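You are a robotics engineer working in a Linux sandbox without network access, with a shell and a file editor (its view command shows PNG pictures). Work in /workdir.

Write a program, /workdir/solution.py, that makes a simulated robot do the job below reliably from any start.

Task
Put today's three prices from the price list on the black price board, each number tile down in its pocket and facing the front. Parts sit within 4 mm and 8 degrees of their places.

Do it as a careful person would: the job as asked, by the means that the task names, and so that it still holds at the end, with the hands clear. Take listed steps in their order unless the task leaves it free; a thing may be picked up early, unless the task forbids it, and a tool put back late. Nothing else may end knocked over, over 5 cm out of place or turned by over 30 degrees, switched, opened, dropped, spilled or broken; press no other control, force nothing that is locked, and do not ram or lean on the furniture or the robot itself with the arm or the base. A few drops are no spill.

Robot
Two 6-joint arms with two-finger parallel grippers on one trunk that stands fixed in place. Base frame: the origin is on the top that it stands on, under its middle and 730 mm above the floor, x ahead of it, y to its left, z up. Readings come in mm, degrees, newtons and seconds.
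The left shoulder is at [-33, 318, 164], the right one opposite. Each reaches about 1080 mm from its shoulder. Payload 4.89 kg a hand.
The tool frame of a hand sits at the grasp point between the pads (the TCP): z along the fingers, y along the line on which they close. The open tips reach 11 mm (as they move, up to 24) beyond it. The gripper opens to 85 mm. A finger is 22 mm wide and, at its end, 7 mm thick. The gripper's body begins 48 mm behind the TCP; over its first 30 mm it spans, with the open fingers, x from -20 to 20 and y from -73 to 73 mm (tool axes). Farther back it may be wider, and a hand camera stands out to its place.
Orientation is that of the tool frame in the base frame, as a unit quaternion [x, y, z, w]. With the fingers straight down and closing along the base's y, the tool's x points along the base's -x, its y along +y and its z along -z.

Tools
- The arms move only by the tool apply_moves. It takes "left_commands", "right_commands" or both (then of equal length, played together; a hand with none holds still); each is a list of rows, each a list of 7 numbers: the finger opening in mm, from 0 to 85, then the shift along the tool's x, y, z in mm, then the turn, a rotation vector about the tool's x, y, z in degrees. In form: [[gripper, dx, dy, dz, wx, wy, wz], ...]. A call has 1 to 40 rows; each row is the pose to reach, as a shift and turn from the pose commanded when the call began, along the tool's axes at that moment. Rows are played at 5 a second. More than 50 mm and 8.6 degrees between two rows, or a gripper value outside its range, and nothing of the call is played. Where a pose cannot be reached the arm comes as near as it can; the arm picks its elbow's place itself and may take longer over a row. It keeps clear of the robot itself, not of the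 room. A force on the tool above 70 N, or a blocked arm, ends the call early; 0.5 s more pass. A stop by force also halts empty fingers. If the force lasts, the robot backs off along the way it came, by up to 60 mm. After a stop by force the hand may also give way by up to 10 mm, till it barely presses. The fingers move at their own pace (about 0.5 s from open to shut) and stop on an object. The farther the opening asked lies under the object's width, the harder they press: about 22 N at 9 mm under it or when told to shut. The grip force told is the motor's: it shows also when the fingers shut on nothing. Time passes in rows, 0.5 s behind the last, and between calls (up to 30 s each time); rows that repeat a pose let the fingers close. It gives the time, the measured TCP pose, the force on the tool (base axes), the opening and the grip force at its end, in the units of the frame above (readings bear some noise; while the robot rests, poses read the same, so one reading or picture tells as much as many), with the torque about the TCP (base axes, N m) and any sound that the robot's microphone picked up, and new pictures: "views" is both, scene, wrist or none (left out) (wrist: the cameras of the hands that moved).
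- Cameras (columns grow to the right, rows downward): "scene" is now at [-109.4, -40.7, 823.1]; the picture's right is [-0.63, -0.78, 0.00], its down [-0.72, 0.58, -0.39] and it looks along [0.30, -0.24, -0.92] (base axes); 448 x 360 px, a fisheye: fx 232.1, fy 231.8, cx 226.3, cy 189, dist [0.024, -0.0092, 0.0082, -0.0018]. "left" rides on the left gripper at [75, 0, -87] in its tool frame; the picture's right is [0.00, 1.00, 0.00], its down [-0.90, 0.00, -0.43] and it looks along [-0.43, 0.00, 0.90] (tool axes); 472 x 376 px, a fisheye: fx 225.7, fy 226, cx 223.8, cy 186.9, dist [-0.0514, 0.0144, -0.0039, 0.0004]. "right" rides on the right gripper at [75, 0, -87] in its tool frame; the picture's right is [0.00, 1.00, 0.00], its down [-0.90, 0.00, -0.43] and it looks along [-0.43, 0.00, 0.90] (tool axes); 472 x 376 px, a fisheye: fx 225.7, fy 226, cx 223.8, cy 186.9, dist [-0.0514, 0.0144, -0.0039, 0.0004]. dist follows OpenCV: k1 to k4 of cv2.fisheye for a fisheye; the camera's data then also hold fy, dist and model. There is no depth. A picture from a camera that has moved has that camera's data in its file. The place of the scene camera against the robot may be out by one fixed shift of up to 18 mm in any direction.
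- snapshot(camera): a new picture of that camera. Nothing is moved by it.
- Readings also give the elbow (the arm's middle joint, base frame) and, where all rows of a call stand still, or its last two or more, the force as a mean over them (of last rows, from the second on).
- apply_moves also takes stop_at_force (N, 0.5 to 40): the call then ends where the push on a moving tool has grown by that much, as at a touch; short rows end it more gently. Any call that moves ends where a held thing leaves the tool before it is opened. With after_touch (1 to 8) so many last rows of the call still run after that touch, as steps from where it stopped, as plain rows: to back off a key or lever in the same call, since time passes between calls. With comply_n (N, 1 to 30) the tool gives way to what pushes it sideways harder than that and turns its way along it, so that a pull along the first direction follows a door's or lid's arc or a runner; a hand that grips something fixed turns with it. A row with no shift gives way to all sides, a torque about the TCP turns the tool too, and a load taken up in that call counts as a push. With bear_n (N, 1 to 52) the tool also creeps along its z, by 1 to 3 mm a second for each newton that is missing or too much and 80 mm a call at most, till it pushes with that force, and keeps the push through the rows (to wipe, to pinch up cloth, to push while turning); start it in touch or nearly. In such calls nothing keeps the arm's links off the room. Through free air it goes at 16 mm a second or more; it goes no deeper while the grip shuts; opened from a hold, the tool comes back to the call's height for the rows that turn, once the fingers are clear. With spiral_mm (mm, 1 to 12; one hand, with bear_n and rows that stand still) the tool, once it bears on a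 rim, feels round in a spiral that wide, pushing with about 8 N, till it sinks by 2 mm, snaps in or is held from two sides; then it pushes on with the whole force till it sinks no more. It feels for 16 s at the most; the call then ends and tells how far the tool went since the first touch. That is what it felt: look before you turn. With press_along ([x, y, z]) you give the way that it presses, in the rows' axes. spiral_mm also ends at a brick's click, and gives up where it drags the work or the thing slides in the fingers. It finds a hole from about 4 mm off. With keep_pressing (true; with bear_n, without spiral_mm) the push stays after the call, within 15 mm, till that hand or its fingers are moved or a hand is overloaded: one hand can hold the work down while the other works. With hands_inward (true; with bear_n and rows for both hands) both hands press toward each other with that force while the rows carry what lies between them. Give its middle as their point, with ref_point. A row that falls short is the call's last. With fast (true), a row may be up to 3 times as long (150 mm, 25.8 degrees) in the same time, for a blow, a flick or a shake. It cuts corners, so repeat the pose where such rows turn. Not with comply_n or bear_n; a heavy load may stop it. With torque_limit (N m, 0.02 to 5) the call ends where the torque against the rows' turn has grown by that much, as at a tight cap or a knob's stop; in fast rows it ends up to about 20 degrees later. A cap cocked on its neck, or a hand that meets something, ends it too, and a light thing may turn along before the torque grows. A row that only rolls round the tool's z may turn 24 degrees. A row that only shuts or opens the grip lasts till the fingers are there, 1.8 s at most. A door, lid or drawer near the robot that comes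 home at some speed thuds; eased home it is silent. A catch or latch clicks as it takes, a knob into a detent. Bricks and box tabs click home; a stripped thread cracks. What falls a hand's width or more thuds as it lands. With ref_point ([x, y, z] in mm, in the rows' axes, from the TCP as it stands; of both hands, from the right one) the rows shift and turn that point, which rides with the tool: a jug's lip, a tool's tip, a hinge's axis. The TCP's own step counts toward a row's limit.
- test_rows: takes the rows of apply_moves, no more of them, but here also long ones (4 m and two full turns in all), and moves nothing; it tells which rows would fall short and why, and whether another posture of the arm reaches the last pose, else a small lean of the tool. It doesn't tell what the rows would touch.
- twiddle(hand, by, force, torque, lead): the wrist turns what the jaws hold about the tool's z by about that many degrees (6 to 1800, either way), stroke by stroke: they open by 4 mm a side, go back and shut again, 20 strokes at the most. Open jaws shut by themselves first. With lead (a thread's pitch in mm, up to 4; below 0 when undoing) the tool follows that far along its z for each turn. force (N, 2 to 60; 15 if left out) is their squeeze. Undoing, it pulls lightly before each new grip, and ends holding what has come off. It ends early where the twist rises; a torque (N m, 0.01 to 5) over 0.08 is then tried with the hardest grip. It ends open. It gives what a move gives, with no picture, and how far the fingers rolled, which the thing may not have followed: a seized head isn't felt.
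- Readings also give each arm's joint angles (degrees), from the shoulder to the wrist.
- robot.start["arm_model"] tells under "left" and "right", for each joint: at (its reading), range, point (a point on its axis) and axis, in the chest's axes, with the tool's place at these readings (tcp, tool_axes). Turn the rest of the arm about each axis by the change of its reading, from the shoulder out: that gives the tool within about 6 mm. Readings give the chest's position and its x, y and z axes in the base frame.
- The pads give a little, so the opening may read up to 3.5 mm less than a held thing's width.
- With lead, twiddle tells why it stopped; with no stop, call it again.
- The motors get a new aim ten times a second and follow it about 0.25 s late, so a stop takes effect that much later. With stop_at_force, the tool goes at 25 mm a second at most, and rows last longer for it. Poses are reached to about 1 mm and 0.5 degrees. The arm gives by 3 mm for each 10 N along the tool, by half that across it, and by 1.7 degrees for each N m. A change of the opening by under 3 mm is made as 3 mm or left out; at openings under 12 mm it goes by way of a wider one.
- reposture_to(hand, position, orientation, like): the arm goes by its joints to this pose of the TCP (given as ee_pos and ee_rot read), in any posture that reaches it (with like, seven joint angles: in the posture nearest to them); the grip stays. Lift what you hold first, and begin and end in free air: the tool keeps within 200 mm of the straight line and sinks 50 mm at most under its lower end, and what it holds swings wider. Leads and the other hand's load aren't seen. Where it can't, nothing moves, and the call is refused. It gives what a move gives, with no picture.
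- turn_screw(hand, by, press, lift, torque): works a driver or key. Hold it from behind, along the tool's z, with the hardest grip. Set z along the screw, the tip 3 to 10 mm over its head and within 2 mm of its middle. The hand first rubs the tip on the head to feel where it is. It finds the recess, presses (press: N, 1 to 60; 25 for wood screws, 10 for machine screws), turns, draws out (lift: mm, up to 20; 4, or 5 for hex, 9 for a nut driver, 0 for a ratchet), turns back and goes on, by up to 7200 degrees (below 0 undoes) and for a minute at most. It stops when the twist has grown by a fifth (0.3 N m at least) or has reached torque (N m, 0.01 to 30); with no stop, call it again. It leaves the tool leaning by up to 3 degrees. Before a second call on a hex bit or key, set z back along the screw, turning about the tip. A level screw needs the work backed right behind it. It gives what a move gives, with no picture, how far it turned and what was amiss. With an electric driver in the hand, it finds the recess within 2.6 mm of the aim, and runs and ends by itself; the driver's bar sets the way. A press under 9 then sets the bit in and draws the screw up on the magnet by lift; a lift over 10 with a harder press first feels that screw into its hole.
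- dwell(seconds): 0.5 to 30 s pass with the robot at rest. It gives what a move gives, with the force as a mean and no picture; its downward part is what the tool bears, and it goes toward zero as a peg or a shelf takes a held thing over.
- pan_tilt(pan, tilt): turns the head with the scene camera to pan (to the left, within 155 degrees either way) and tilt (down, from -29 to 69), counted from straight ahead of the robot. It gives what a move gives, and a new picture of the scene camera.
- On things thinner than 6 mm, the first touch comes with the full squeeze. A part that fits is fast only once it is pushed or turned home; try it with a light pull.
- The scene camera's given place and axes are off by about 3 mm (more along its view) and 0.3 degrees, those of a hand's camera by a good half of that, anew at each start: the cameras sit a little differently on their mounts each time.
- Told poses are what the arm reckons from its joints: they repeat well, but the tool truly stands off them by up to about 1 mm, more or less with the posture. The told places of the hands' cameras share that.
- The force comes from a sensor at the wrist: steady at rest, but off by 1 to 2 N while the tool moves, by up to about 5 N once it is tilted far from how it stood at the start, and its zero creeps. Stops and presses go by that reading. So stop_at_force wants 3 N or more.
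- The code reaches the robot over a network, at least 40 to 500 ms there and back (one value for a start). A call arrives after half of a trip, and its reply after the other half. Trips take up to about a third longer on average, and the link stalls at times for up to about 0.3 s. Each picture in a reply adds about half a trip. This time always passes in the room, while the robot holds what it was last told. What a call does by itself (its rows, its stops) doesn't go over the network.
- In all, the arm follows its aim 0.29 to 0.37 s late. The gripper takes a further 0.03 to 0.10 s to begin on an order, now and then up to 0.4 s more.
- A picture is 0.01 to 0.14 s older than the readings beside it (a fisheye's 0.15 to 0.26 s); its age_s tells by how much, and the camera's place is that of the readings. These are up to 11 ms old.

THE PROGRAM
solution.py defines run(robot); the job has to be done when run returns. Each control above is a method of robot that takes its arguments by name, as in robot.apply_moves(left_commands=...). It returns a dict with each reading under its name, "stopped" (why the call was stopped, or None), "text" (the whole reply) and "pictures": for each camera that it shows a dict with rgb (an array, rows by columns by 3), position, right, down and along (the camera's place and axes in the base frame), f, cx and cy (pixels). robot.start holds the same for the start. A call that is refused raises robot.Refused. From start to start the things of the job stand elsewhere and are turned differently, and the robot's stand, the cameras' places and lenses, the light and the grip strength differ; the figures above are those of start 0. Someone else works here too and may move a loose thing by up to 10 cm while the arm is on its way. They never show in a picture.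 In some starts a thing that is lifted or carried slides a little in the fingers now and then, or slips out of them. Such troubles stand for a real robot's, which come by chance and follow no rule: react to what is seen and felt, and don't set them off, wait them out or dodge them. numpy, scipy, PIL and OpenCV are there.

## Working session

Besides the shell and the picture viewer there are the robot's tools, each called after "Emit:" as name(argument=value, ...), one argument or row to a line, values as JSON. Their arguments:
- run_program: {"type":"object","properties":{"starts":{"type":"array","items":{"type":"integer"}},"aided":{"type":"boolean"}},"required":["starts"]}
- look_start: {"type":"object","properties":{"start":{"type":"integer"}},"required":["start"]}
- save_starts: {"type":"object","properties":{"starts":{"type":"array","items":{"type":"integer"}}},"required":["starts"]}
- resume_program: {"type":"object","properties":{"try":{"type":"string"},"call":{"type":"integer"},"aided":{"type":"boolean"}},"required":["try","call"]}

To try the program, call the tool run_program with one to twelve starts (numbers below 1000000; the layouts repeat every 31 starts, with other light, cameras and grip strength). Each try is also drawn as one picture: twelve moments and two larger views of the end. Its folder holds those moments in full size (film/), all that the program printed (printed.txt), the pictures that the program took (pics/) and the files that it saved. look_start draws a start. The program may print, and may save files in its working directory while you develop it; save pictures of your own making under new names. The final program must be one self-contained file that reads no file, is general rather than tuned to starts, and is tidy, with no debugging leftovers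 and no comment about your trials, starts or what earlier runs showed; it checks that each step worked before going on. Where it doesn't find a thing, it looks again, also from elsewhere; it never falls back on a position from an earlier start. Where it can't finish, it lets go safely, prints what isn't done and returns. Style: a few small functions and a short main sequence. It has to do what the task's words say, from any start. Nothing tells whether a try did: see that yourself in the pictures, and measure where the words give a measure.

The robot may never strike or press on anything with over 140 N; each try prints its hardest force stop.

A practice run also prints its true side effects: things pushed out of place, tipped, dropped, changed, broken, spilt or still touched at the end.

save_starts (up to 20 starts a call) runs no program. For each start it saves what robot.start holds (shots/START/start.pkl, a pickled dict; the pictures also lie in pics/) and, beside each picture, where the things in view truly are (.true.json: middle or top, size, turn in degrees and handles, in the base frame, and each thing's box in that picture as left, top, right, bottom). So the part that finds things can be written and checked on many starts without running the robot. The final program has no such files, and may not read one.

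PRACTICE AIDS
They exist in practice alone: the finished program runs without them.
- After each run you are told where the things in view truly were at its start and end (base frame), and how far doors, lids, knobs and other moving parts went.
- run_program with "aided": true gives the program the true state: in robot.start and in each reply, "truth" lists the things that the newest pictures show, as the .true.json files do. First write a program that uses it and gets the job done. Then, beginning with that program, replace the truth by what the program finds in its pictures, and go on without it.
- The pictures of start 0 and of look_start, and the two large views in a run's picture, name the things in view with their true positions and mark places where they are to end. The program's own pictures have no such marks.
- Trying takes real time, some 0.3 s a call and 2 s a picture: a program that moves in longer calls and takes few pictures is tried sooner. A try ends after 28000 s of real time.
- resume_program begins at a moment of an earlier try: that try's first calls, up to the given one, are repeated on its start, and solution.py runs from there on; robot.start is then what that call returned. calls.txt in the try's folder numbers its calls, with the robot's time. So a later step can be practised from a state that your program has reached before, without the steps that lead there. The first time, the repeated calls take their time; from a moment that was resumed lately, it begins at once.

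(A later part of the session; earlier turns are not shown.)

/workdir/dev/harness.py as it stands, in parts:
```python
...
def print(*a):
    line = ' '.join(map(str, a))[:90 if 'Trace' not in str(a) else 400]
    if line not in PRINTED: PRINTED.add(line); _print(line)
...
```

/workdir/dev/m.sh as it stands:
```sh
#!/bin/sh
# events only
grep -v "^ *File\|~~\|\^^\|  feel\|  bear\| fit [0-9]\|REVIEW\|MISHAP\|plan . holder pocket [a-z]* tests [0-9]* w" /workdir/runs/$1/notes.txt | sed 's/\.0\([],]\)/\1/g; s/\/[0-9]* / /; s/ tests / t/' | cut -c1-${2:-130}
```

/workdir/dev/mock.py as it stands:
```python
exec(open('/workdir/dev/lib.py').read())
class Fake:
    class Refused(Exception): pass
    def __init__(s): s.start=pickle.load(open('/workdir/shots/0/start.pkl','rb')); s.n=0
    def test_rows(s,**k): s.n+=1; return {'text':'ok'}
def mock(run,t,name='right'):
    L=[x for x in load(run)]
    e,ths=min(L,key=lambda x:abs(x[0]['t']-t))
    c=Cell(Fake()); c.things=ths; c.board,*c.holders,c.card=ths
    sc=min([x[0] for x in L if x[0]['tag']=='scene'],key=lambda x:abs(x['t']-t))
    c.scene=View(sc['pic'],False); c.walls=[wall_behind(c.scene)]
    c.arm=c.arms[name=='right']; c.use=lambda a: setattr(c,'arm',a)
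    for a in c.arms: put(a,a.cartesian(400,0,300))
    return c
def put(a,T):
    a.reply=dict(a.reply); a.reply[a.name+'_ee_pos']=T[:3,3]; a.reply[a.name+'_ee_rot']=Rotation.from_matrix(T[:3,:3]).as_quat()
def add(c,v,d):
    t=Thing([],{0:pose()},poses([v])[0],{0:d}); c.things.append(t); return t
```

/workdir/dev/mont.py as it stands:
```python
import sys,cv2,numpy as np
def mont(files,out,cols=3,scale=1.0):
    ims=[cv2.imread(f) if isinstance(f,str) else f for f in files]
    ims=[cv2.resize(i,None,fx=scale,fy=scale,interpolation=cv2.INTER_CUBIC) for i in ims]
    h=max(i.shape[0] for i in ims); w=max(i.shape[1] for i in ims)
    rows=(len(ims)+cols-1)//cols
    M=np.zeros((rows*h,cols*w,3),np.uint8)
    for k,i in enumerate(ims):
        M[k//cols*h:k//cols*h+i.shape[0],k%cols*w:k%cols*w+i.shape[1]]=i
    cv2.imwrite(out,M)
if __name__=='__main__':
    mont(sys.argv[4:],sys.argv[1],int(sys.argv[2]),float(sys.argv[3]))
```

```bash
cd /workdir; cat src/arm.py src/plan.py; cat dev/harness.py dev/drop.py dev/blind.py; cat dev/k.sh dev/res.sh; ls; ls runs 2>/dev/null | tail -30
```

```text
# ---------------------------------------------------------------- an arm

DOWN = pose(y=180)
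HOVER = 70
TRAVEL_GAP = 12
NARROW = 18
MOST_SLIDE = 25
MOST_TWIST = 160
JOINT_RADII = np.array([85] + [55] * 6)


def reach_of_tips(opening):
    return 24 - 13 * (opening / 85) ** 2.7


@cache
def hand_shape(opening):
    """Points on the fingers, the linkage, the body and the camera, in the tool frame."""
    tip, gap = reach_of_tips(opening), opening / 2
    fingers = [box((0, side * (gap + thick / 2), tip - back), (22, thick, long))
               for side in (-1, 1) for thick, back, long in ((7, 2.5, 5), (14, 22, 34))]
    links = [part for side in (-1, 1) for part in (
        box((0, side * (gap + 18), tip - 46), (34, 36, 18)), box((0, side * (gap / 2 + 32), -40), (42, 54, 18)))]
    body = [box((0, 0, -64), (48, 150, 36)), box((20, 0, -102), (156, 92, 50))]
    return np.r_[surface(fingers, 7), surface(links, 13), surface(body, 18)]


def backed(T, way):
    return T @ pose(-way * UP)


def coming(T):
    """Poses that the tool passes as it comes to T along its fingers."""
    return [backed(T, way) for way in (0, 20, 45, HOVER)]


def slant(T):
    """Angle between a tool pose's fingers and straight down."""
    return np.degrees(np.arccos(np.clip(-T[2, 2], -1, 1)))


class Arm:
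    """One arm. It moves on arcs round its base, with the wrist's roll kept within its range."""

    def __init__(self, robot, name):
        self.robot, self.name, self.reply = robot, name, robot.start
        self.opening, self.holding = NARROW, False
        self.base = np.array(robot.start['arm_model'][name]['point'][0]) * (1, 1, 0)
        self.side = np.sign(self.base[1])
        self.first_tool, self.first_camera = self.tool(), Camera(robot.start['pictures'][name])
        self.mount = apply(inv(self.first_tool), self.first_camera.eye[None])[0]
        self.camera_error = np.zeros(3)

    def reading(self, key):
        return self.reply[f'{self.name}_{key}']

    def tool(self):
        T = pose(self.reading('ee_pos'))
        T[:3, :3] = Rotation.from_quat(self.reading('ee_rot')).as_matrix()
        return T

    def polar(self, T):
        """Radius, bearing and height about the base, and the turn away from the easiest wrist."""
        x, y, z = T[:3, 3] - self.base
        bearing = np.degrees(np.arctan2(y, x))
        return np.r_[np.hypot(x, y), bearing, z, vector(pose(z=-bearing - 20 * self.side) @ T @ DOWN)[3:]]

    def twist(self, T):
        return norm(self.polar(T)[3:])

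    def cartesian(self, radius, bearing, height, *turn):
        upright = pose(self.base, z=bearing) @ pose((radius, 0, height), z=20 * self.side)
        return upright @ poses([(0, 0, 0, *(turn or (0, 0, 0)))])[0] @ DOWN

    def path(self, stops, step=40):
        """Poses from the first stop through the others, at most a step and 8 degrees apart."""
        path = []
        for a, b in pairwise(map(self.polar, stops)):
            d = b - a
            length = norm([d[0], np.radians(d[1]) * max(a[0], b[0]), d[2]])
            count = int(max(length / step, (abs(d[1]) + norm(d[3:])) / 8)) + 1
            path += [self.cartesian(*(a + d * k / count)) for k in range(1, count + 1)]
        return path

    def joints(self, T):
        """The middles of balls that hold the shoulder and the wrist's joints with the tool at T."""
        centre, offset = backed(T, 242)[:3, 3], -134 * self.side
        x, y, _ = centre - self.base
        heading = np.arctan2(y, x) - np.arcsin(np.clip(offset / np.hypot(x, y), -1, 1))
        across = np.array([-np.sin(heading), np.cos(heading), 0])
        inward = np.cross(across, T[:3, 2])
        row = centre + 100 * inward / norm(inward) - np.outer((0, .5, 1, 1.3), offset * across)
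        return np.r_[[self.base + 164 * UP - 138 * self.side * across, centre, centre + 75 * T[:3, 2]], row]

    def room(self, boxes, path, shape):
        """The least room that a shape in the tool frame and the arm's joints have along the poses."""
        joints = np.array([*map(self.joints, path)])
        return min(room(boxes, apply(np.array(path), shape)), room(boxes, joints, JOINT_RADII))

    def aloft(self, T):
        radius, bearing, height, _, _, roll = self.polar(T)
        return self.cartesian(np.clip(radius, 380, 700), bearing, max(height, 380), 0, 0, roll)

    def route(self, boxes, shape, start, goal, before=(), after=(), floor=0, spare=0):
        """Stops on a way that is clear, with height to spare, and in reach like those before and after it, or None."""
        if any(self.twist(T) > MOST_TWIST for T in after):
            return None
        gap = max(min(TRAVEL_GAP, self.room(boxes, [start, goal], shape)) - 1, 0)
        ends = ([raised(T, max(floor + height - T[2, 3], 0)) for T in (start, goal)] for height in range(90, 400, 40))
        clear = (pair for pair in ends if self.room(boxes, self.path([start, *pair, goal], 20), shape) > gap)
        low = [[raised(T, spare) for T in pair] for pair in islice(clear, 1)]
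        for pair in low + [[self.aloft(start), self.aloft(goal)]]:
            if (self.room(boxes, self.path([start, *pair, goal], 20), shape) > gap
                    and self.reaches([*before, *pair, goal, *after])):
                return [*pair, goal]
        return None

    def rows(self, path):
        """The commands for the poses, with turns that run on past 180 degrees."""
        rows = [vector(inv(self.tool()) @ T) for T in path]
        for last, row in pairwise(rows):
            if norm(row[3:] - last[3:]) > 180:
                row[3:] *= 1 - 360 / norm(row[3:])
        return {f'{self.name}_commands': [[self.opening, *row.tolist()] for row in rows]}

    def reaches(self, stops):
        legs = [self.path(leg) for leg in pairwise([self.tool(), *stops])]
        every = sum(map(len, legs)) // (40 - len(legs)) + 1
        rows = [T for leg in legs for T in leg[::-every][::-1]]
        try:
            return 'short' not in self.robot.test_rows(**self.rows(rows))['text']
        except self.robot.Refused:
            return False

    def play(self, path, **options):
        """Plays the poses in one call; tells whether it ran to its end. What is held must stay in the fingers."""
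        self.reply = self.robot.apply_moves(**self.rows(path), **options)
        if self.holding and self.reading('opening') < self.opening + 2:
            self.opening, self.holding = max(self.opening, NARROW), False
            raise Mishap(self.tool())
        return not self.reply['stopped']

    def move(self, *stops, step=40):
        """Goes from stop to stop; tells whether it arrived."""
        for stop in stops:
            for _ in range(6):
                if apart(self.tool(), stop) < 4:
                    break
                path = self.path([self.tool(), stop], step)[:18]
                if not self.play(path + path[-1:] * 2) or apart(self.tool(), path[-1]) > 15:
                    return False
            else:
                return False
        return True

    def feel(self, goal, step):
        """Goes slowly toward the goal till it touches something; gives the way that is left."""
        self.play(self.path([self.tool(), goal], step), stop_at_force=4)
        return norm((self.tool() - goal)[:3, 3])

    def grip(self, opening, holding=False):
        self.opening, self.holding = opening, holding
        self.reply = self.robot.apply_moves(**self.rows([self.tool()] * 4))

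    def sees(self, T, points):
        """Whether the hand's camera would have all the points in view with the tool at T."""
        return self.first_camera.project(apply(self.first_tool @ inv(T), points))[2].all()

    def view(self):
        picture = self.robot.snapshot(camera=self.name)['pictures'][self.name]
        return View({**picture, 'position': picture['position'] + self.tool()[:3, :3] @ self.camera_error})


# ---------------------------------------------------------------- planning how to move a tile

MOST_SLANT = 50
FINGERTIPS = 4
LEANS = [(0, 0)] + [(heading, lean) for lean in (15, 30) for heading in range(0, 360, 45)]
BETWEEN_ARMS = np.array([350., 0., 0.])
PAD = grid(np.arange(-10.5, 11), [0.], np.arange(-36.5, 0))
CENTRED = [pose()]
OFF_CENTRE = [pose((way, 0, 0), z=skew) for way in (-10, -7, 7, 10) for skew in (-5, 0, 5)]
STANDING = [pose(25 * UP)]
ON_EDGE = [pose(16 * UP, x=turn) for turn in (90, -90)]
LYING = [pose(2.5 * UP, y=turn) for turn in (90, -90)]
STANCES = [STANDING, ON_EDGE, LYING]


class Grasp:
    """A hold on a tile: the tool's pose in the tile's frame, with the pads on two opposite sides."""

    def __init__(self, T, width):
        self.T, self.width, self.opening = T, width, width + 13
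        self.open, self.shut = hand_shape(self.opening), hand_shape(width)
        self.load = np.r_[self.shut, apply(inv(T), TILE_CORE)]
        self.area = (abs(apply(T, PAD + reach_of_tips(width) * UP)) < TILE / 2).all(1).sum()

    def room(self, arm, boxes, tile):
        """The least room that the hand has at a tile, and as it comes or leaves."""
        T = tile @ self.T
        return min(arm.room(boxes, [T], self.shut), arm.room(boxes, coming(T), self.open))


def grasps(arm, boxes, tiles, axes, dodges=CENTRED):
    """Holds that suit the tile at each of the poses, one for each way to point the hand, the best first."""
    found, floor = [], apply(tiles[0], TILE_POINTS)[:, 2].min() + .4
    boxes = [part for part in boxes if distance([part], np.array(tiles)[:, :3, 3]).min() < 330]
    for axis, lean, roll in product(axes, range(0, 360, 15), (0, 180)):
        turn = (pose(z=-90), pose(), pose(x=90))[axis] @ pose(y=lean, z=roll)
        steepest = max(slant(tile @ turn) for tile in tiles)
        if steepest > MOST_SLANT:
            continue
        options = []
        aims = grid(*[[0] if k in (0, axis) else TILE[k] * np.array([0, -.27, .27]) for k in range(3)])
        for tips, dodge in product(aims, dodges):
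            T = tiles[0] @ pose(tips) @ backed(turn, reach_of_tips(TILE[axis]) - 3 * (axis > 0)) @ dodge
            T = raised(T, max(floor - apply(T, hand_shape(TILE[axis]))[:, 2].min(), 0))
            grasp = Grasp(inv(tiles[0]) @ T, TILE[axis])
            gap = min(grasp.room(arm, boxes, tile) for tile in tiles) if grasp.area > 10 else 0
            if gap > .2:
                twist = sum(arm.twist(tile @ grasp.T) for tile in tiles)
                cost = steepest / 15 + twist / 300 + norm(tips) / 10 - min(gap, 4) - np.log(grasp.area)
                options.append((cost, grasp))
        found += sorted(options, key=lambda pair: pair[0])[:1]
    return [grasp for _, grasp in sorted(found, key=lambda pair: pair[0])]


def way_out(arm, boxes, tile, grasp):
    """The stops by which the hand comes to the tile and lifts it clear, or None if it cannot."""
    T = tile @ grasp.T
    there = arm.route(boxes, grasp.open, arm.tool(), backed(T, HOVER), after=[T])
    for lift in ([raised(T, HOVER)], [raised(T, 17), backed(raised(T, 17), HOVER - 17)]) if there else ():
        if arm.room(boxes, arm.path([raised(T, 17), *lift], 10), grasp.load) > .2 and arm.reaches([*there, T, *lift]):
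            return [*there, T], lift
    return None


def can_put(arm, boxes, before, grasp, target):
    """Whether the hand, after these stops, can take its tile to the target and leave it there."""
    T = target @ grasp.T
    return grasp.room(arm, boxes, target) > .2 and bool(
        arm.route(boxes, grasp.load, before[-1], raised(T, HOVER), before, [T, backed(T, HOVER)], spare=MOST_SLIDE))


def free_spots(cell, near):
    """Bare spots on the table that are handy for the working arm, those with space and near a point first."""
    bare, open_round = (cell.scene.shows(SPOTS[:, None] + grid(*[(-way, 0, way)] * 2, [0]), GREEN).mean(1)
                        for way in (60, 130))
    reach, space = norm(SPOTS - cell.arm.base, axis=1), distance(cell.boxes(), SPOTS)
    usable = (bare > .9) & (space > 70) & (320 < reach) & (reach < 700) & (norm(SPOTS, axis=1) > 220)
    cost, chosen = norm(SPOTS - near, axis=1) - 2 * np.minimum(space, 140) - 250 * open_round, []
    for spot in SPOTS[usable][np.argsort(cost[usable])]:
        if len(chosen) < 5 and all(norm(spot - other) > 80 for other in chosen):
            chosen.append(spot)
    return chosen


def upright(tile):
    return tile[2, 2] > .999


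def can_stand_up(arm, boxes, tile):
    """Whether the hand could take a tile at this pose in such a way as to stand it upright."""
    return any(can_put(arm, boxes, [arm.aloft(tile @ grasp.T)], grasp, tile)
               for grasp in grasps(arm, boxes, [tile, pose((300, 0, 900))], (0, 1)))


def table_targets(cell, stances, near, grasp):
    """Poses on the table near a point, in one of the stances, where the held tile could be left and taken on from."""
    arm, boxes = cell.arm, cell.boxes()
    targets = [pose(spot, z=turn) @ stance for stance in stances if slant(stance @ grasp.T) < MOST_SLANT
               for spot, turn in product(free_spots(cell, near), range(0, 360, 45))]
    targets.sort(key=lambda T: arm.twist(T @ grasp.T) + norm(T[:3, 3] - near) / 4)
    return (T for T in targets if grasp.room(arm, boxes, T) > .2 and (upright(T) or can_stand_up(arm, boxes, T)))


def plan_move(cell, thing, key, pocket=None, aside=None, dodges=CENTRED):
    """A grasp, the stops that lift the tile, and a target: the pocket, or one that aside gives for the grasp."""
    tile, boxes = thing.place(key), cell.boxes(thing) + thing.boxes(key)
    for arm in cell.arms_for(tile[:3, 3]):
        for grasp in grasps(arm, boxes, [tile], range(3), dodges) if aside else grasps(arm, boxes, [tile, pocket], [0]):
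            stops = None
            for target in islice(aside(grasp), 10) if aside else [pocket]:
                stops = stops or way_out(arm, boxes, tile, grasp)
                if not stops:
                    break
                if can_put(arm, boxes, [*stops[0], *stops[1]], grasp, target):
                    return grasp, [inv(tile) @ T for T in stops[1]], target
    return None


def touching(point, turn):
    """The tool pose, so turned, whose lowest fingertip rests on the point."""
    tips = apply(turn, hand_shape(FINGERTIPS))
    return pose(point - tips[tips[:, 2] < tips[:, 2].min() + 1].mean(0)) @ turn


def plan_drag(cell, tile):
    """A tool pose with the fingertips on a loose tile, and a shift that takes the tile toward free space, or None."""
    boxes, middle, shape = cell.boxes(tile), tile.T[:3, 3], hand_shape(FINGERTIPS)
    outline = apply(raised(tile.T, 3), TILE_POINTS)
    shifts = sorted((40 * pose(z=turn)[:3, 0] for turn in range(0, 360, 30)),
                    key=lambda shift: -distance(boxes, np.r_[outline + shift / 2, outline + shift]).clip(0, 25).sum())
    aims = [(middle + ahead * shift, pose(shift)) for ahead in (0, .35) for shift in shifts[:4]]
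    aims = [(np.r_[at[:2], top], shift) for at, shift in aims if (top := ground(tile.boxes(), at + 50 * UP)) > 1]
    for arm in cell.arms_for(middle):
        for heading, lean in LEANS:
            turns = [pose(z=heading, y=lean) @ pose(z=roll) @ DOWN for roll in range(0, 360, 30)]
            turns.sort(key=lambda turn: arm.twist(pose(middle) @ turn))
            options = ((touching(top, turn), shift) for (top, shift), turn in product(aims, turns))
            clear = ((T, shift) for T, shift in options if arm.room(boxes, coming(T) + coming(shift @ T), shape) > 1)
            for T, shift in islice(clear, 2):
                if arm.route(boxes, shape, arm.tool(), backed(T, HOVER), after=[T, shift @ T]):
                    return T, shift
    return None


# ======== development harness
import pickle, time, traceback
LOG = []; CELL = []; T0 = time.time()
def fmt(x):
    if isinstance(x, np.ndarray) and x.shape == (4, 4): return str(vector(x).round(1).tolist())
    if isinstance(x, (np.ndarray, np.floating, float)): return str(np.round(x, 2).tolist())
    return str(x)
def now(): return max(a.reply['t'] for a in CELL[0].arms) if CELL else 0
def note(*a): open('notes.txt', 'a').write(f'{now():.0f}/{time.process_time():.0f} ' + ' '.join(map(fmt, a)) + '\n')
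def xyz(T): return np.r_[T[:2, 3], np.degrees(np.arctan2(T[1, 0], T[0, 0]))].round(1)
def kind(t): return 'board' if t.parts is BOARD else 'holder' if t.parts is HOLDER else 'card' if t.parts is CARD else 'tile'
def keep(tag, view, **more):
    LOG.append(dict(tag=tag, t=now(), pic=view.camera, things=[(t.T.copy(), dict(t.digits)) for t in CELL[0].things], **more))
def wrap(owner, name):
    def deco(f):
        old = owner[name] if isinstance(owner, dict) else getattr(owner, name)
        new = lambda *a, **k: f(old, *a, **k)
        owner.__setitem__(name, new) if isinstance(owner, dict) else setattr(owner, name, new)
    return deco
G = globals(); COUNT = {'test': 0}
@wrap(Cell, '__init__')
def _(old, c, r): old(c, r); CELL.append(c)
@wrap(G, 'fit')
def _(old, v, t, o, **k):
    if k: return old(v, t, o, **k)
    b = t.T
    if v.on_hand: keep(kind(t), v)
    s = old(v, t, o)
    if v.on_hand: note('fit', len(LOG) - 1, kind(t), s, xyz(t.T), 'd', xyz(t.T) - xyz(b))
    return s
@wrap(Cell, 'survey')
def _(old, c): old(c); note('survey', [xyz(t.T).tolist() for t in c.things])
@wrap(Cell, 'calibrate')
def _(old, c, a): old(c, a); note('calib', c.arm.name, c.arm.camera_error, xyz(c.board.T))
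@wrap(Cell, 'review')
def _(old, c): old(c); keep('scene', c.scene); note('REVIEW', [xyz(t.T).tolist() for t in c.things])
@wrap(Cell, 'read_tiles')
def _(old, c, t, ks, *a): r = old(c, t, ks, *a); note('read', kind(t), r, ''.join(str(t.digits.get(k, '-'))[0] for k in t.places)); return r
@wrap(Cell, 'read_prices')
def _(old, c): r = old(c); note('prices', ''.join(str(r[k]) for k in POCKETS)[::-1]); return r
@wrap(Arm, 'reaches')
def _(old, a, s): COUNT['test'] += 1; return old(a, s)
@wrap(Arm, 'play')
def _(old, a, p, **k):
    r = old(a, p, **k)
    if 'bear_n' in k: note('  bear', k.get('spiral_mm'), (a.tool() - p[-1])[:3, 3], a.reading('opening'), str(a.reply['stopped'])[:40])
    elif k: note('  feel', (a.tool() - p[-1])[:3, 3], a.reading('opening'), str(a.reply['stopped'])[:20])
    elif not r or apart(a.tool(), p[-1]) > 4: note('  SHORT', a.name, p[-1], a.tool(), a.reading('opening'), a.reply['stopped'])
    return r
@wrap(G, 'plan_move')
def _(old, c, t, k, pocket=None, aside=None, dodges=CENTRED):
    n = COUNT['test']; r = old(c, t, k, pocket, aside, dodges)
    note('plan', t.digits[k], kind(t) + '!' * (dodges is not CENTRED), 'pocket' if pocket is not None else f'STANCE{[s is aside.args[1] for s in STANCES].index(True)}', c.arm and c.arm.name, 'tests', COUNT['test'] - n,
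         *(('w', r[0].opening - 13, 'slant', round(slant(t.place(k) @ r[0].T)), 'area', r[0].area, 'lift', len(r[1]), 'to', r[2][:3, 3].round()) if r else ('NONE',)))
    return r
@wrap(G, 'best_tile')
def _(old, c, views, near):
    r = old(c, views, near); note('FIT_TILE', len(LOG), len(views), near.round(), r[0][:3, 3].round(), abs(r[0][2, :3]), round(r[1]))
    for v in views: keep('ring', v, near=near, T=r[0])
    return r
@wrap(G, 'turned_right')
def _(old, c, T, *v): r = old(c, T, *v); note('  turned', r[0][2, :3], r[1]); return r
@wrap(G, 'advance')
def _(old, c, p, d):
    try: return old(c, p, d)
    except Mishap as m: note('MISHAP', *[T[:3, 3].round() for T in m.args]); raise
@wrap(G, 'attempt')
def _(old, c, step, *a):
    def noted(c, *a):
        try: step(c, *a)
        except Unfinished as e: note('SETBACK', e); raise
    old(c, noted, *a)
PRINTED = set(); _print = print
def print(*a):
    line = ' '.join(map(str, a))[:90 if 'Trace' not in str(a) else 400]
    if line not in PRINTED: PRINTED.add(line); _print(line)
@wrap(G, 'drag')
def _(old, c, t): T = t.T; r = old(c, t); note('DRAG', T[:3, 3].round(), r); return r
@wrap(G, 'new_white')
def _(old, c): r = old(c); note('NEW_WHITE', r); return r
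@wrap(G, 'read_tile')
def _(old, v, T, play=4.5):
    r = old(v, T, play)
    if play < 3:
        face = v.face(T @ pose((-2.5, 0, 6.5)), np.arange(19, -20, -1.), np.arange(25, -26, -1.))
        ms = [cv2.matchTemplate(1 - face[..., 1] / face[..., 0], g, cv2.TM_CCOEFF_NORMED) for g in GLYPHS]
        d = int(np.argmax([m.max() for m in ms])); row, col = np.unravel_index(ms[d].argmax(), ms[d].shape)
        note('  fit 0 offs', r, d, 8.5 - col, 8.5 - row, float(ms[d].max()))
    return r
@wrap(G, 'run')
def _(old, robot):
    try: old(robot); note('END', COUNT); print('end', round(now()), round(time.time() - T0))
    except Exception: note(traceback.format_exc()); print(traceback.format_exc()[-300:])
    finally: pickle.dump(LOG, open('log.pkl', 'wb'))

RNG = np.random.default_rng(); DROP = dict(p=.25, n=0, most=2)
TRUTH = []
@wrap(Arm, 'play')
def _(old, a, p, **k):
    if a.holding and not k and len(p) > 3 and norm((p[-1] - p[0])[:2, 3]) > 20 and DROP['n'] < DROP['most'] and RNG.random() < DROP['p']:
        i = RNG.integers(2, len(p) - 1); DROP['n'] += 1
        rows = a.rows(p[:i + 1]); key = next(iter(rows))
        for r in rows[key][-1:]: r[0] = a.reading('opening') + 12
        a.reply = a.robot.apply_moves(**rows)
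        note('DROP', a.name, p[i - 1][:3, 3].round())
        a.opening = max(a.opening, NARROW); a.holding = False
        raise Mishap(a.tool())
    return old(a, p, **k)
@wrap(Arm, 'view')
def _(old, a):
    r = a.robot.snapshot(camera=a.name); picture = r['pictures'][a.name]
    t = r.get('truth', []); TRUTH[:] = [t['things'] if isinstance(t, dict) else t] + TRUTH[:4]
    return View({**picture, 'position': picture['position'] + a.tool()[:3, :3] @ a.camera_error})
@wrap(G, 'best_tile')
def _(old, ev, boxes, near):
    r = old(ev, boxes, near)
    known = np.array([t.place(k)[:3, 3] for t in CELL[0].things for k in t.digits])
    odd = {(t['name'][7:-5], *t['centre'], t['yaw'], t['tilt']) for ts in TRUTH for t in ts if t['name'].endswith('tile') and norm(known - t['centre'], axis=1).min() > 5}
    note('  TRUE', odd); LOG[-1]['odd'] = odd
    return r
SLIDE = dict(p=.12)
@wrap(Arm, 'grip')
def _(old, a, opening, holding=False):
    if holding and opening == 0 and RNG.random() < SLIDE['p'] and slant(a.tool()) < 20:
        s = RNG.uniform(6, 19); note('SLIDE', round(s))
        a.play([raised(a.tool(), s)] * 3)
    old(a, opening, holding)
@wrap(Cell, 'read_holder')
def _(old, c, h):
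    old(c, h)
    if not CELL[1:2] or len(CELL) < 3:
        CELL.append(c)
        for key, d in h.digits.items():
            if d == 7 or (d == 6 and key == (0, 1)) or (d == 3 and key == (0, -1)): h.digits[key] = None
#!/bin/sh
# compact events
/workdir/dev/m.sh $1 200 | grep -v "survey\|calib\|prices\|read holder True\|read board True [-0-9]*$\|END\|SHORT.*None$\|STANCE[01] .* NONE" | sed 's/FIT_TILE/FIT/; s/\(-\?[0-9]\.[0-9]\)[0-9]/\1/g; s/, / /g; s/ lift [12] to//; s/ area [0-9]*//; s/plan //' | awk '/TRUE|turned/{$1=""; printf " %s", $0; next}{printf "\n%s", $0}' | cut -c1-${2:-170}; echo
#!/bin/sh
# per start: last board read, counts
for d in /workdir/runs/$1_*; do f=$d/notes.txt; echo "${d##*start} $(grep 'read board' $f | tail -1 | awk '{print $5}') drop $(grep -c DROP $f) slide $(grep -c SLIDE $f) mishap $(grep -c MISHAP $f) drag $(grep -c 'DRAG' $f) off $(grep -c 'tile!' $f) setback $(grep -c SETBACK $f) short $(grep -c 'SHORT.*stopped' $f) $(tail -1 $f | cut -c1-40)"; done
build.sh
dev
pics
runs
shots
solution.py
src
start0
view
024_start277
024_start278
025_start272
026_start24
027_start272
028_start272
029_start241
029_start242
029_start243
029_start244
029_start245
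029_start246
029_start247
029_start279
029_start280
029_start281
029_start282
029_start303
030_start283
030_start284
030_start285
030_start286
030_start287
030_start288
030_start289
030_start290
030_start306
030_start312
030_start334
030_start339
```

```bash
cd /workdir; ls runs/030_start284 | head -20; grep -n -i "force\|stop" runs/030_start284/calls.txt | cut -c1-200 | awk 'NR<4'; grep -c . runs/030_start284/calls.txt; grep -i "stopped\|70" runs/030_start284/calls.txt | cut -c1-150 | grep -v "stop_at_force" | head; grep -n "stopped\|over\|above" runs/030_start284/notes.txt | cut -c1-120 | head -30; for s in 334 339; do grep 'read holder' runs/030_start$s/notes.txt | head -12; done
```

```text
calls.txt
film
film.png
log.pkl
notes.txt
pics
printed.txt
solution.py
722
70 98.5 s test_rows
168 170.1 s apply_moves
170 172.6 s test_rows
232 270.6 s apply_moves
270 338.4 s test_rows
370 500.9 s test_rows
470 677.7 s test_rows
489 700.4 s apply_moves
490 702.4 s apply_moves
491 703.9 s apply_moves
34:149/24   feel [0.69, -0.33, 2.42] 5.0 stopped in row 36 (r
39:188/25   feel [0.3, -0.14, 15.51] 5.0 stopped in row 32 (r
40:191/25   bear 4 [0.2, 0.0, -12.6] 5.0 stopped in row 5 (right hand): it sank a
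45:240/27   feel [-0.01, -0.29, 21.02] 5.0 stopped in row 27 (r
52:313/35   feel [-0.2, 0.4, 11.71] 5.0 stopped in row 31 (r
58:389/44   feel [0.86, 0.41, 2.61] 5.0 stopped in row 37 (l
84:592/80   feel [-0.14, 0.14, 10.24] 50.2 stopped in row 32 (r
90:648/88   feel [-0.2, 0.3, 10.73] 5.0 stopped in row 31 (r
96:712/97   feel [0.34, -0.15, 2.32] 5.0 stopped in row 37 (r
104:753/98   feel [0.1, -0.52, 14.11] 5.0 stopped in row 32 (r
118:866/115   feel [-0.07, 0.08, 15.11] 5.0 stopped in row 32 (l
119:869/115   bear 4 [0.2, 0.1, -12.6] 5.0 stopped in row 5 (left hand): it sank an
123:903/117   feel [0.24, -0.22, 14.61] 5.0 stopped in row 32 (l
129:959/118   feel [0.17, -0.52, 14.61] 5.0 stopped in row 33 (l
140:1028/120   feel [0.47, -0.01, 1.51] 5.0 stopped in row 36 (r
145:1066/122   feel [0.24, 0.29, 15.71] 5.0 stopped in row 32 (r
146:1070/122   bear 4 [-0.5, 0.7, -12.7] 5.0 stopped in row 5 (right hand): it sank a
150:1103/123   feel [0.6, 0.69, 14.41] 5.0 stopped in row 32 (r
151:1107/123   bear 4 [-0.3, 0.6, -12.9] 5.0 stopped in row 5 (right hand): it sank a
156:1139/125   feel [0.43, 0.39, 22.31] 5.0 stopped in row 29 (r
157:1142/125   bear 4 [0.4, 0.4, -12.5] 5.0 stopped in row 5 (right hand): it sank a
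78/16 read holder True -NN321000
82/16 read holder True -4N321000
85/17 read holder True -43321000
124/21 read holder True --9876655
61/14 read holder True -43321000
122/20 read holder True --N87N655
144/24 read holder False --N87N655
198/27 read holder True --N87N655
1904/262 read holder True --33-----
1952/267 read holder True ------6--
2427/369 read holder True --33-----
2482/375 read holder True ------6--
```

```bash
cd /workdir; dev/k.sh 030_start284 150 | head -60
```

```text
195 None holder STANCE0 right t14 w 5.0 slant 15 [345 -660 25]
219 SLIDE 7
259 FIT 26 5 [345 -660 15] [345 -659 25] [0 0 1] 678  TRUE {('nine' 345 -660 25 135 0)}  turned [0 -0 1] 9
277 None holder STANCE0 right t3 w 5.0 slant 0 [180 135 25]
347 FIT 32 5 [180 135 15] [179 134 25] [0 0 1] 514  TRUE {('three' 179 135 25 -135 0)}  turned [-0 -0 1] 3
364 3 tile pocket left t3 w 5.0 slant 0 [345 32 32]
406 None holder STANCE0 right t4 w 5.0 slant 0 [420 -630 25]
423 DROP right [372 -543 148]
433 NEW_WHITE [430 -585 3]
462 FIT 39 5 [430 -585 15] [383 -542 43] [0.3 0 0.9] 329  TRUE {('seven' 384 -542 42 -65 17)}
486 FIT 44 5 [383 -542 33] [383 -543 44] [0.3 0.0 0.9] 386  TRUE {('seven' 384 -542 42 -65 17)}  turned [-0.3 0.0 0.9] 7
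500 7 tile STANCE0 right t3 w 5.0 slant 25 [495 -540 25]
514 DROP right [479 -553 161]
525 NEW_WHITE [490 -525 3]
553 FIT 50 5 [490 -525 15] [482 -525 2] [1 0 0] 1446  TRUE {('seven' 483 -526 3 -52 90)}  turned [-1 0 0] 7
553 7 tile STANCE1 right t4 w 50.0 slant 45 [495 -720 16]
612 FIT 55 5 [495 -720 15] [495 -721 16] [0 1 0] 586  TRUE {('seven' 497 -722 16 -72 90)}  turned [0 -1 -0] 7
612 7 tile STANCE0 right t3 w 5.0 slant 45 [450 -630 25]
669 FIT 60 5 [450 -630 15] [449 -629 25] [0 0 1] 677  TRUE {('seven' 450 -630 25 -45 0)}  turned [0 -0 1] 7
669 7 tile pocket right t11 w 5.0 slant 15 [236 -308 33]
722 9 tile pocket right t3 w 5.0 slant 0 [286 -268 69]
790 SLIDE 8
807 NEW_WHITE None
830 FIT 67 5 [332 122 33] [333 121 33] [0 0 1] 454  TRUE {('one' 333 121 32 -82 0)}  turned [0 0 1] 1
841 1 tile pocket left t3 w 5.0 slant 0 [286 -228 69]
1121 SLIDE 7
```

```bash
cd /workdir; cat runs/030_start284/printed.txt | cut -c1-300; sed -n 34,125p runs/030_start284/notes.txt | grep -v "fit " | cut -c1-190; head -3 runs/030_start284/calls.txt; grep -v "test_rows$\|apply_moves$\|snapshot$" runs/030_start284/calls.txt | head
```

```text
end 1166 1541
149/24   feel [0.69, -0.33, 2.42] 5.0 stopped in row 36 (r
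151/24   bear None [0.3, 0.2, -0.1] 5.3 None
155/24 plan 8 holder pocket right tests 3 w 5.0 slant 0 area 550 lift 1 to [236.0, -268.0, 33.0]
168/25   feel [1.16, 0.09, 0.91] 30.0 None
188/25   feel [0.3, -0.14, 15.51] 5.0 stopped in row 32 (r
191/25   bear 4 [0.2, 0.0, -12.6] 5.0 stopped in row 5 (right hand): it sank a
195/26 plan None holder STANCE0 right tests 14 w 5.0 slant 15 area 561 lift 1 to [345.0, -660.0, 25.0]
219/26   feel [0.55, -0.73, 0.32] 30.0 None
219/26 SLIDE 7
240/27   feel [-0.01, -0.29, 21.02] 5.0 stopped in row 27 (r
259/34 FIT_TILE 26 5 [345.0, -660.0, 15.0] [345.0, -659.0, 25.0] [0.0, 0.0, 1.0] 678
259/34   TRUE {('nine', 345.0, -660.0, 25.0, 135.0, 0)}
277/34   turned [0.0, -0.0, 1.0] 9
277/35 plan None holder STANCE0 right tests 3 w 5.0 slant 0 area 550 lift 1 to [180.0, 135.0, 25.0]
296/35   feel [0.16, 0.21, -0.19] 30.0 None
313/35   feel [-0.2, 0.4, 11.71] 5.0 stopped in row 31 (r
347/43 FIT_TILE 32 5 [180.0, 135.0, 15.0] [179.0, 134.0, 25.0] [0.0, 0.0, 1.0] 514
347/43   TRUE {('three', 179.0, 135.0, 25.0, -135.0, 0)}
364/44   turned [-0.0, -0.0, 1.0] 3
364/44 plan 3 tile pocket left tests 3 w 5.0 slant 0 area 550 lift 1 to [345.0, 32.0, 32.0]
372/44   feel [0.04, 0.05, 0.41] 30.4 None
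389/44   feel [0.86, 0.41, 2.61] 5.0 stopped in row 37 (l
391/44   bear None [0.2, -0.2, -0.1] 5.0 None
406/45 plan None holder STANCE0 right tests 4 w 5.0 slant 0 area 550 lift 1 to [420.0, -630.0, 25.0]
415/45   feel [0.65, -0.34, -0.29] 30.0 None
423/45 DROP right [372.0, -543.0, 148.0]
423/45 MISHAP [383.0, -559.0, 147.0]
433/50 REVIEW [[236.0, -347.6, -0.2], [338.7, 76.3, 8.1], [321.4, -488.7, 8.1], [531.0, -140.9, -5.4], [344.5, -659.3, -136.0]]
433/51 NEW_WHITE [430.0, -585.0, 3.0]
462/58 FIT_TILE 39 5 [430.0, -585.0, 15.0] [383.0, -542.0, 43.0] [0.31, 0.0, 0.95] 329
462/58   TRUE {('seven', 384.0, -542.0, 42.0, -65.0, 17)}
486/65 FIT_TILE 44 5 [383.0, -542.0, 33.0] [383.0, -543.0, 44.0] [0.31, 0.04, 0.95] 386
486/65   TRUE {('seven', 384.0, -542.0, 42.0, -65.0, 17)}
500/65   turned [-0.31, 0.04, 0.95] 7
500/66 plan 7 tile STANCE0 right tests 3 w 5.0 slant 25 area 189 lift 1 to [495.0, -540.0, 25.0]
508/66   feel [0.3, 0.0, -0.61] 30.0 None
514/66 DROP right [479.0, -553.0, 161.0]
514/66 MISHAP [505.0, -550.0, 156.0]
525/71 REVIEW [[236.0, -347.6, -0.2], [338.7, 76.3, 8.1], [321.4, -488.7, 8.1], [531.0, -140.9, -5.4], [344.5, -659.3, -136.0]]
525/71 NEW_WHITE [490.0, -525.0, 3.0]
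553/79 FIT_TILE 50 5 [490.0, -525.0, 15.0] [482.0, -525.0, 2.0] [1.0, 0.0, 0.0] 1446
553/79   TRUE {('seven', 483.0, -526.0, 3.0, -52.0, 90)}
553/79   turned [-1.0, 0.0, 0.0] 7
553/79 plan 7 tile STANCE0 right tests 0 NONE
553/79 plan 7 tile STANCE1 right tests 4 w 50.0 slant 45 area 21 lift 1 to [495.0, -720.0, 16.0]
574/80   feel [-0.71, -0.27, -0.15] 75.2 None
592/80   feel [-0.14, 0.14, 10.24] 50.2 stopped in row 32 (r
612/87 FIT_TILE 55 5 [495.0, -720.0, 15.0] [495.0, -721.0, 16.0] [0.0, 1.0, 0.0] 586
612/87   TRUE {('seven', 497.0, -722.0, 16.0, -72.0, 90)}
612/87   turned [0.0, -1.0, -0.0] 7
612/87 plan 7 tile STANCE0 right tests 3 w 5.0 slant 45 area 495 lift 1 to [450.0, -630.0, 25.0]
630/87   feel [-0.1, -0.1, 0.13] 30.0 None
648/88   feel [-0.2, 0.3, 10.73] 5.0 stopped in row 31 (r
669/96 FIT_TILE 60 5 [450.0, -630.0, 15.0] [449.0, -629.0, 25.0] [0.0, 0.0, 1.0] 677
669/96   TRUE {('seven', 450.0, -630.0, 25.0, -45.0, 0)}
669/96   turned [0.0, -0.0, 1.0] 7
669/97 plan 7 tile pocket right tests 11 w 5.0 slant 15 area 561 lift 1 to [236.0, -308.0, 33.0]
690/97   feel [-0.03, 0.1, -0.08] 30.0 None
712/97   feel [0.34, -0.15, 2.32] 5.0 stopped in row 37 (r
714/97   bear None [0.3, 0.2, -0.1] 5.0 None
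722/97 read board True 578--------
722/98 plan 9 tile pocket right tests 3 w 5.0 slant 0 area 550 lift 1 to [286.0, -268.0, 69.0]
735/98   feel [0.08, 0.15, 0.21] 30.0 None
753/98   feel [0.1, -0.52, 14.11] 5.0 stopped in row 32 (r
772/98   bear 4 [1.0, 0.3, -12.3] 5.3 None
777/99 plan 1 holder pocket right tests 3 w 5.0 slant 0 area 550 lift 1 to [286.0, -228.0, 69.0]
790/100   feel [0.46, 0.35, 0.51] 30.0 None
790/100 SLIDE 8
794/100 MISHAP [332.0, 122.0, 117.0]
807/106 REVIEW [[236.0, -347.6, -0.2], [338.0, 77.6, 8.1], [321.4, -488.7, 8.1], [531.0, -140.9, -5.4]]
807/106 NEW_WHITE None
830/114 FIT_TILE 67 5 [332.0, 122.0, 33.0] [333.0, 121.0, 33.0] [0.0, 0.0, 1.0] 454
830/114   TRUE {('one', 333.0, 121.0, 32.0, -82.0, 0)}
841/114   turned [0.0, 0.0, 1.0] 1
841/115 plan 1 tile pocket left tests 3 w 5.0 slant 0 area 550 lift 1 to [286.0, -228.0, 69.0]
849/115   feel [0.56, -0.15, 0.61] 30.0 None
866/115   feel [-0.07, 0.08, 15.11] 5.0 stopped in row 32 (l
869/115   bear 4 [0.2, 0.1, -12.6] 5.0 stopped in row 5 (left hand): it sank an
873/116 plan 0 holder pocket left tests 3 w 5.0 slant 0 area 550 lift 1 to [286.0, -348.0, 69.0]
885/117   feel [-0.21, -0.27, 0.21] 30.0 None
903/117   feel [0.24, -0.22, 14.61] 5.0 stopped in row 32 (l
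922/117   bear 4 [1.0, 1.0, -12.1] 5.3 None
926/117   SHORT left [287.8, -345.8, 163.5, 127.7, 126.2, -1.8] [289.8, -343.0, 158.9, -127.8, -126.4, 0.7] 18.2 None
1 0.1 s test_rows
2 3.9 s apply_moves
3 4.0 s test_rows
7 14.6 s pan_tilt
326 434.2 s pan_tilt
383 525.8 s pan_tilt
545 808.4 s pan_tilt
```

```bash
cd /workdir; sed -n 1,33p runs/030_start284/notes.txt | grep -v "fit " | cut -c1-190; echo ...; sed -n '125,$p' runs/030_start284/notes.txt | grep -v "fit " | cut -c1-190; python - <<'E'
L=[l.split() for l in open('runs/030_start284/calls.txt')]
for a,b in zip(L,L[1:]):
    t=float(b[1])
    if 553<t<600 or 410<t<426 or 505<t<516: print(b[0],b[1],b[3][:5],round(t-float(a[1]),1),end=' | ')
E
```

```text
13/9 survey [[259.2, -342.6, 4.0], [353.1, 86.2, 8.4], [337.5, -484.5, 10.9], [533.2, -126.7, -3.8]]
43/13 calib left [-2.55, 3.06, 2.76] [236.6, -348.2, -0.2]
50/14 read holder True -43321000
77/17 calib right [-0.43, 2.38, -5.39] [236.0, -347.6, -0.2]
101/20 read holder True --N876655
110/21 read holder True --N876655
114/22 prices 24501900875
114/23 plan 5 holder pocket right tests 31 w 5.0 slant 30 area 283 lift 1 to [236.0, -348.0, 33.0]
131/23   feel [0.59, -0.29, 0.22] 29.7 None
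...
926/117   SHORT left [287.8, -345.8, 163.5, 127.7, 126.2, -1.8] [289.8, -343.0, 158.9, -127.8, -126.4, 0.7] 18.2 None
928/118 plan 0 holder pocket left tests 3 w 5.0 slant 0 area 550 lift 1 to [286.0, -308.0, 69.0]
941/118   feel [-0.06, 0.11, -0.29] 30.0 None
959/118   feel [0.17, -0.52, 14.61] 5.0 stopped in row 33 (l
978/118   bear 4 [-0.2, -0.5, -12.9] 5.0 None
982/118   SHORT left [285.5, -309.7, 162.8, -127.9, -126.5, -1.4] [284.3, -309.7, 158.2, -127.4, -126.0, -1.4] 18.2 None
1000/118 read board True 5780091----
1000/119 plan 5 holder pocket right tests 3 w 5.0 slant 0 area 550 lift 1 to [336.0, -308.0, 105.0]
1010/120   feel [0.32, 0.48, -0.39] 30.0 None
1028/120   feel [0.47, -0.01, 1.51] 5.0 stopped in row 36 (r
1030/120   bear None [0.3, 0.1, -0.1] 5.0 None
1034/121 plan 0 holder pocket right tests 3 w 5.0 slant 0 area 550 lift 1 to [336.0, -348.0, 105.0]
1048/122   feel [0.29, -0.02, 0.51] 30.0 None
1066/122   feel [0.24, 0.29, 15.71] 5.0 stopped in row 32 (r
1070/122   bear 4 [-0.5, 0.7, -12.7] 5.0 stopped in row 5 (right hand): it sank a
1074/123 plan 4 holder pocket right tests 3 w 5.0 slant 0 area 550 lift 1 to [336.0, -268.0, 105.0]
1086/123   feel [-0.35, -0.1, -0.49] 30.0 None
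1103/123   feel [0.6, 0.69, 14.41] 5.0 stopped in row 32 (r
1107/123   bear 4 [-0.3, 0.6, -12.9] 5.0 stopped in row 5 (right hand): it sank a
1111/125 plan 2 holder pocket right tests 3 w 5.0 slant 0 area 550 lift 1 to [336.0, -228.0, 105.0]
1121/125   feel [0.32, -0.31, 0.61] 30.0 None
1121/125 SLIDE 7
1139/125   feel [0.43, 0.39, 22.31] 5.0 stopped in row 29 (r
1142/125   bear 4 [0.4, 0.4, -12.5] 5.0 stopped in row 5 (right hand): it sank a
1149/125 read board True 57800910542
1151/125 read board True 57800910542
1153/125 read board True 57800910542
1156/126 read board True 57800910542
1166/126 END {'test': 287}
313 410.4 apply 3.6 | 314 410.5 snaps 0.1 | 315 412.2 apply 1.7 | 316 415.0 apply 2.8 | 317 416.8 apply 1.8 | 318 419.2 apply 2.4 | 319 419.3 test_ 0.1 | 320 420.7 apply 1.4 | 321 423.2 apply 2.5 | 322 423.4 test_ 0.2 | 372 505.2 apply 1.3 | 373 508.0 apply 2.8 | 374 509.0 apply 1.0 | 375 511.4 apply 2.4 | 376 511.5 test_ 0.1 | 377 512.9 apply 1.4 | 378 514.5 apply 1.6 | 379 514.6 test_ 0.1 | 399 553.4 apply 2.8 | 400 553.4 snaps 0.0 | 401 561.4 test_ 8.0 | 402 561.5 test_ 0.1 | 403 561.6 test_ 0.1 | 404 561.8 test_ 0.2 | 405 561.9 test_ 0.1 | 406 566.7 apply 4.8 | 407 568.2 apply 1.5 | 408 569.6 apply 1.4 | 409 571.0 apply 1.4 | 410 573.8 apply 2.8 | 411 575.8 apply 2.0 | 412 578.2 apply 2.4 | 413 578.3 test_ 0.1 | 414 579.6 apply 1.3 | 415 583.8 apply 4.2 | 416 585.2 apply 1.4 | 417 592.1 apply 6.9 | 418 593.9 apply 1.8 | 419 596.1 apply 2.2 | 420 596.3 test_ 0.2 | 421 597.7 apply 1.4 | 
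```

```bash
cd /workdir; cat dev/w7.py; cat dev/lib.py | head -60; dev/k.sh 030_start288 170 | head -24
```

```text
exec(open('/workdir/dev/mock.py').read())
import itertools
for run in sys.argv[1:]:
    L=list(load(run)); i=0; c=Cell(Fake())
    while i<len(L):
        if L[i][0]['tag']!='ring': i+=1; continue
        j=i
        while j<len(L) and L[j][0]['tag']=='ring' and L[j][0]['t']==L[i][0]['t']: j+=1
        e,ths=L[j-1]; c.things=ths+[Thing([],{0:pose()},T,d) for T,d in e['things'][4:]]; c.board=ths[0]; c.card=ths[3]
        c.walls=[box((ths[0].T[0,3]+520,0,500),(100,3000,1000),WHITE)]
        odd=e.get('odd',()); old=e['T'][:3,3]
        if e['near'][2]>16 or norm((old-e['near'])[:2])>4:
            t=time.time(); T,a=best_tile(c,[hand(x[0]) for x in L[i:j]],e['near'])
            tr=min(odd,key=lambda o:norm(np.array(o[1:4])-T[:3,3])) if odd else None
            print(run[-3:],i,'err',tr and (T[:3,3]-tr[1:4]).round().tolist(),'old',tr and round(norm(old-tr[1:4])),'tilt',round(np.degrees(np.arccos(min(1,abs(T[2,2]))))),tr and tr[5],'area',round(a),f'{time.time()-t:.0f}s',flush=True)
        i=j
from copy import copy
import sys,pickle,time,glob,os
sys.path.insert(0,'/workdir/dev')
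for f in ('geo','things','view','read','arm','cell','loose','plan'): exec(compile(open(f'/workdir/src/{f}.py').read(),f,'exec'))
from H import H
from mont import mont
PAL=np.array([[0,140,0],[30,90,170],[255,255,255],[0,0,0],[0,230,230],[128,128,128]],np.uint8)
def raw(view,P):
    c=view.camera; import cam
    return cam.project(c,P)
def draw(view,boxes,scale=2,col=(255,0,255),im=None):
    if im is None: im=cv2.resize(view.camera['rgb'][...,::-1].copy(),None,fx=scale,fy=scale,interpolation=cv2.INTER_CUBIC)
    for T,h,p in boxes:
        for ax in range(3):
            for s1 in (-1,1):
                for s2 in (-1,1):
                    P=np.zeros((9,3)); P[:,ax]=np.linspace(-1,1,9); P[:,(ax+1)%3]=s1; P[:,(ax+2)%3]=s2
                    P=apply(T,P*h)
                    q,_=view.expects(boxes,P); vis=norm(q-view.eye,axis=1)>norm(P-view.eye,axis=1)-1.5
                    uv=(raw(view,P)+.5)*scale-.5
                    for k in range(8):
                        if vis[k] and vis[k+1]: cv2.line(im,tuple(int(x) for x in (uv[k]*16)),tuple(int(x) for x in (uv[k+1]*16)),col,1,cv2.LINE_AA,4)
    return im
def xyz(T): return np.r_[T[:2,3],np.degrees(np.arctan2(T[1,0],T[0,0]))].round(1)
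def load(path):
    for e in pickle.load(open(f'/workdir/runs/{path}/log.pkl','rb')):
        if 'pic' not in e: continue
        ths=[Thing(p,pl,T) for (p,pl),(T,d) in zip(((BOARD,POCKETS),(HOLDER,SLOTS),(HOLDER,SLOTS),(CARD,{})),e['things'])]
        for t,(T,d) in zip(ths,e['things']): t.digits=d
        yield e,ths
def rest(ths,t): return [b for o in ths if o is not t for b in o.boxes()]
def hand(e): return View(e['pic'],np.array(e['pic']['position'])[2]<750)

def paintim(v): return PAL[np.argmax(v.paints[...,:5],-1)]

206 DROP right [356 -323 195]
217 NEW_WHITE None
256 FIT 32 5 [342 -309 15] [377 -122 45] [0 1 0] 121  TRUE {('five' 351 -374 34 135 90)}
301 FIT 37 5 [377 -122 15] [230 -133 -28] [0 0 1] 1  TRUE {('five' 351 -374 34 135 90)}
334 FIT 42 5 [230 -133 37] [238 -156 38] [0 1 0] 8  TRUE {('five' 351 -374 34 135 90)}
334 SETBACK a tile that got away was not found again
389 None holder STANCE0 right t3 w 5.0 slant 0 [195 120 25]
417 DROP right [212 122 145]
431 NEW_WHITE [225 130 3]
460 FIT 50 5 [225 130 15] [209 123 25] [0 0 1] 521  TRUE {('five' 351 -374 34 134 90) ('three' 210 123 25 -130 0)}  turned [-0 -0 1] 3
505 None holder STANCE0 right t4 w 5.0 slant 0 [390 -570 25]
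538 NEW_WHITE None
575 FIT 57 5 [348 -400 33] [346 -393 34] [0 1 0] 475  TRUE {('seven' 346 -401 32 -78 0) ('six' 334 -357 32 -78 9) ('five' 346 -375 34 -175 90)}  turned [0 1 0] None
690 None tile STANCE2 left t2 NONE
739 FIT 62 5 [366 -427 33] [365 -370 20] [1 0 0] 1309  TRUE {('five' 365 -371 21 12 90) ('seven' 351 -406 36 -81 22) ('six' 334 -357 32 -78 9)}
771 FIT 67 5 [365 -370 33] [365 -371 20] [1 0 0] 1317  TRUE {('five' 365 -371 21 12 90) ('seven' 351 -406 36 -81 22) ('six' 334 -357 32 -78 9)}  turned [-1 -0 0] 5
771 DRAG [346 -393 34] True
771 None holder STANCE0 right t3 w 5.0 slant 0 [405 -570 25]
834 FIT 73 5 [405 -570 15] [406 -570 25] [0 0 1] 695  TRUE {('seven' 351 -406 36 -81 22) ('six' 406 -571 25 -45 0)}  turned [-0 -0 1] 6
844 6 tile pocket right t3 w 5.0 slant 0 [336 -356 32]
887 SETBACK there is no tile with a 7
891 SETBACK there is no tile with a 7
928 5 tile STANCE2 right t5 w 50.0 slant 0 [405 -570 2]
```

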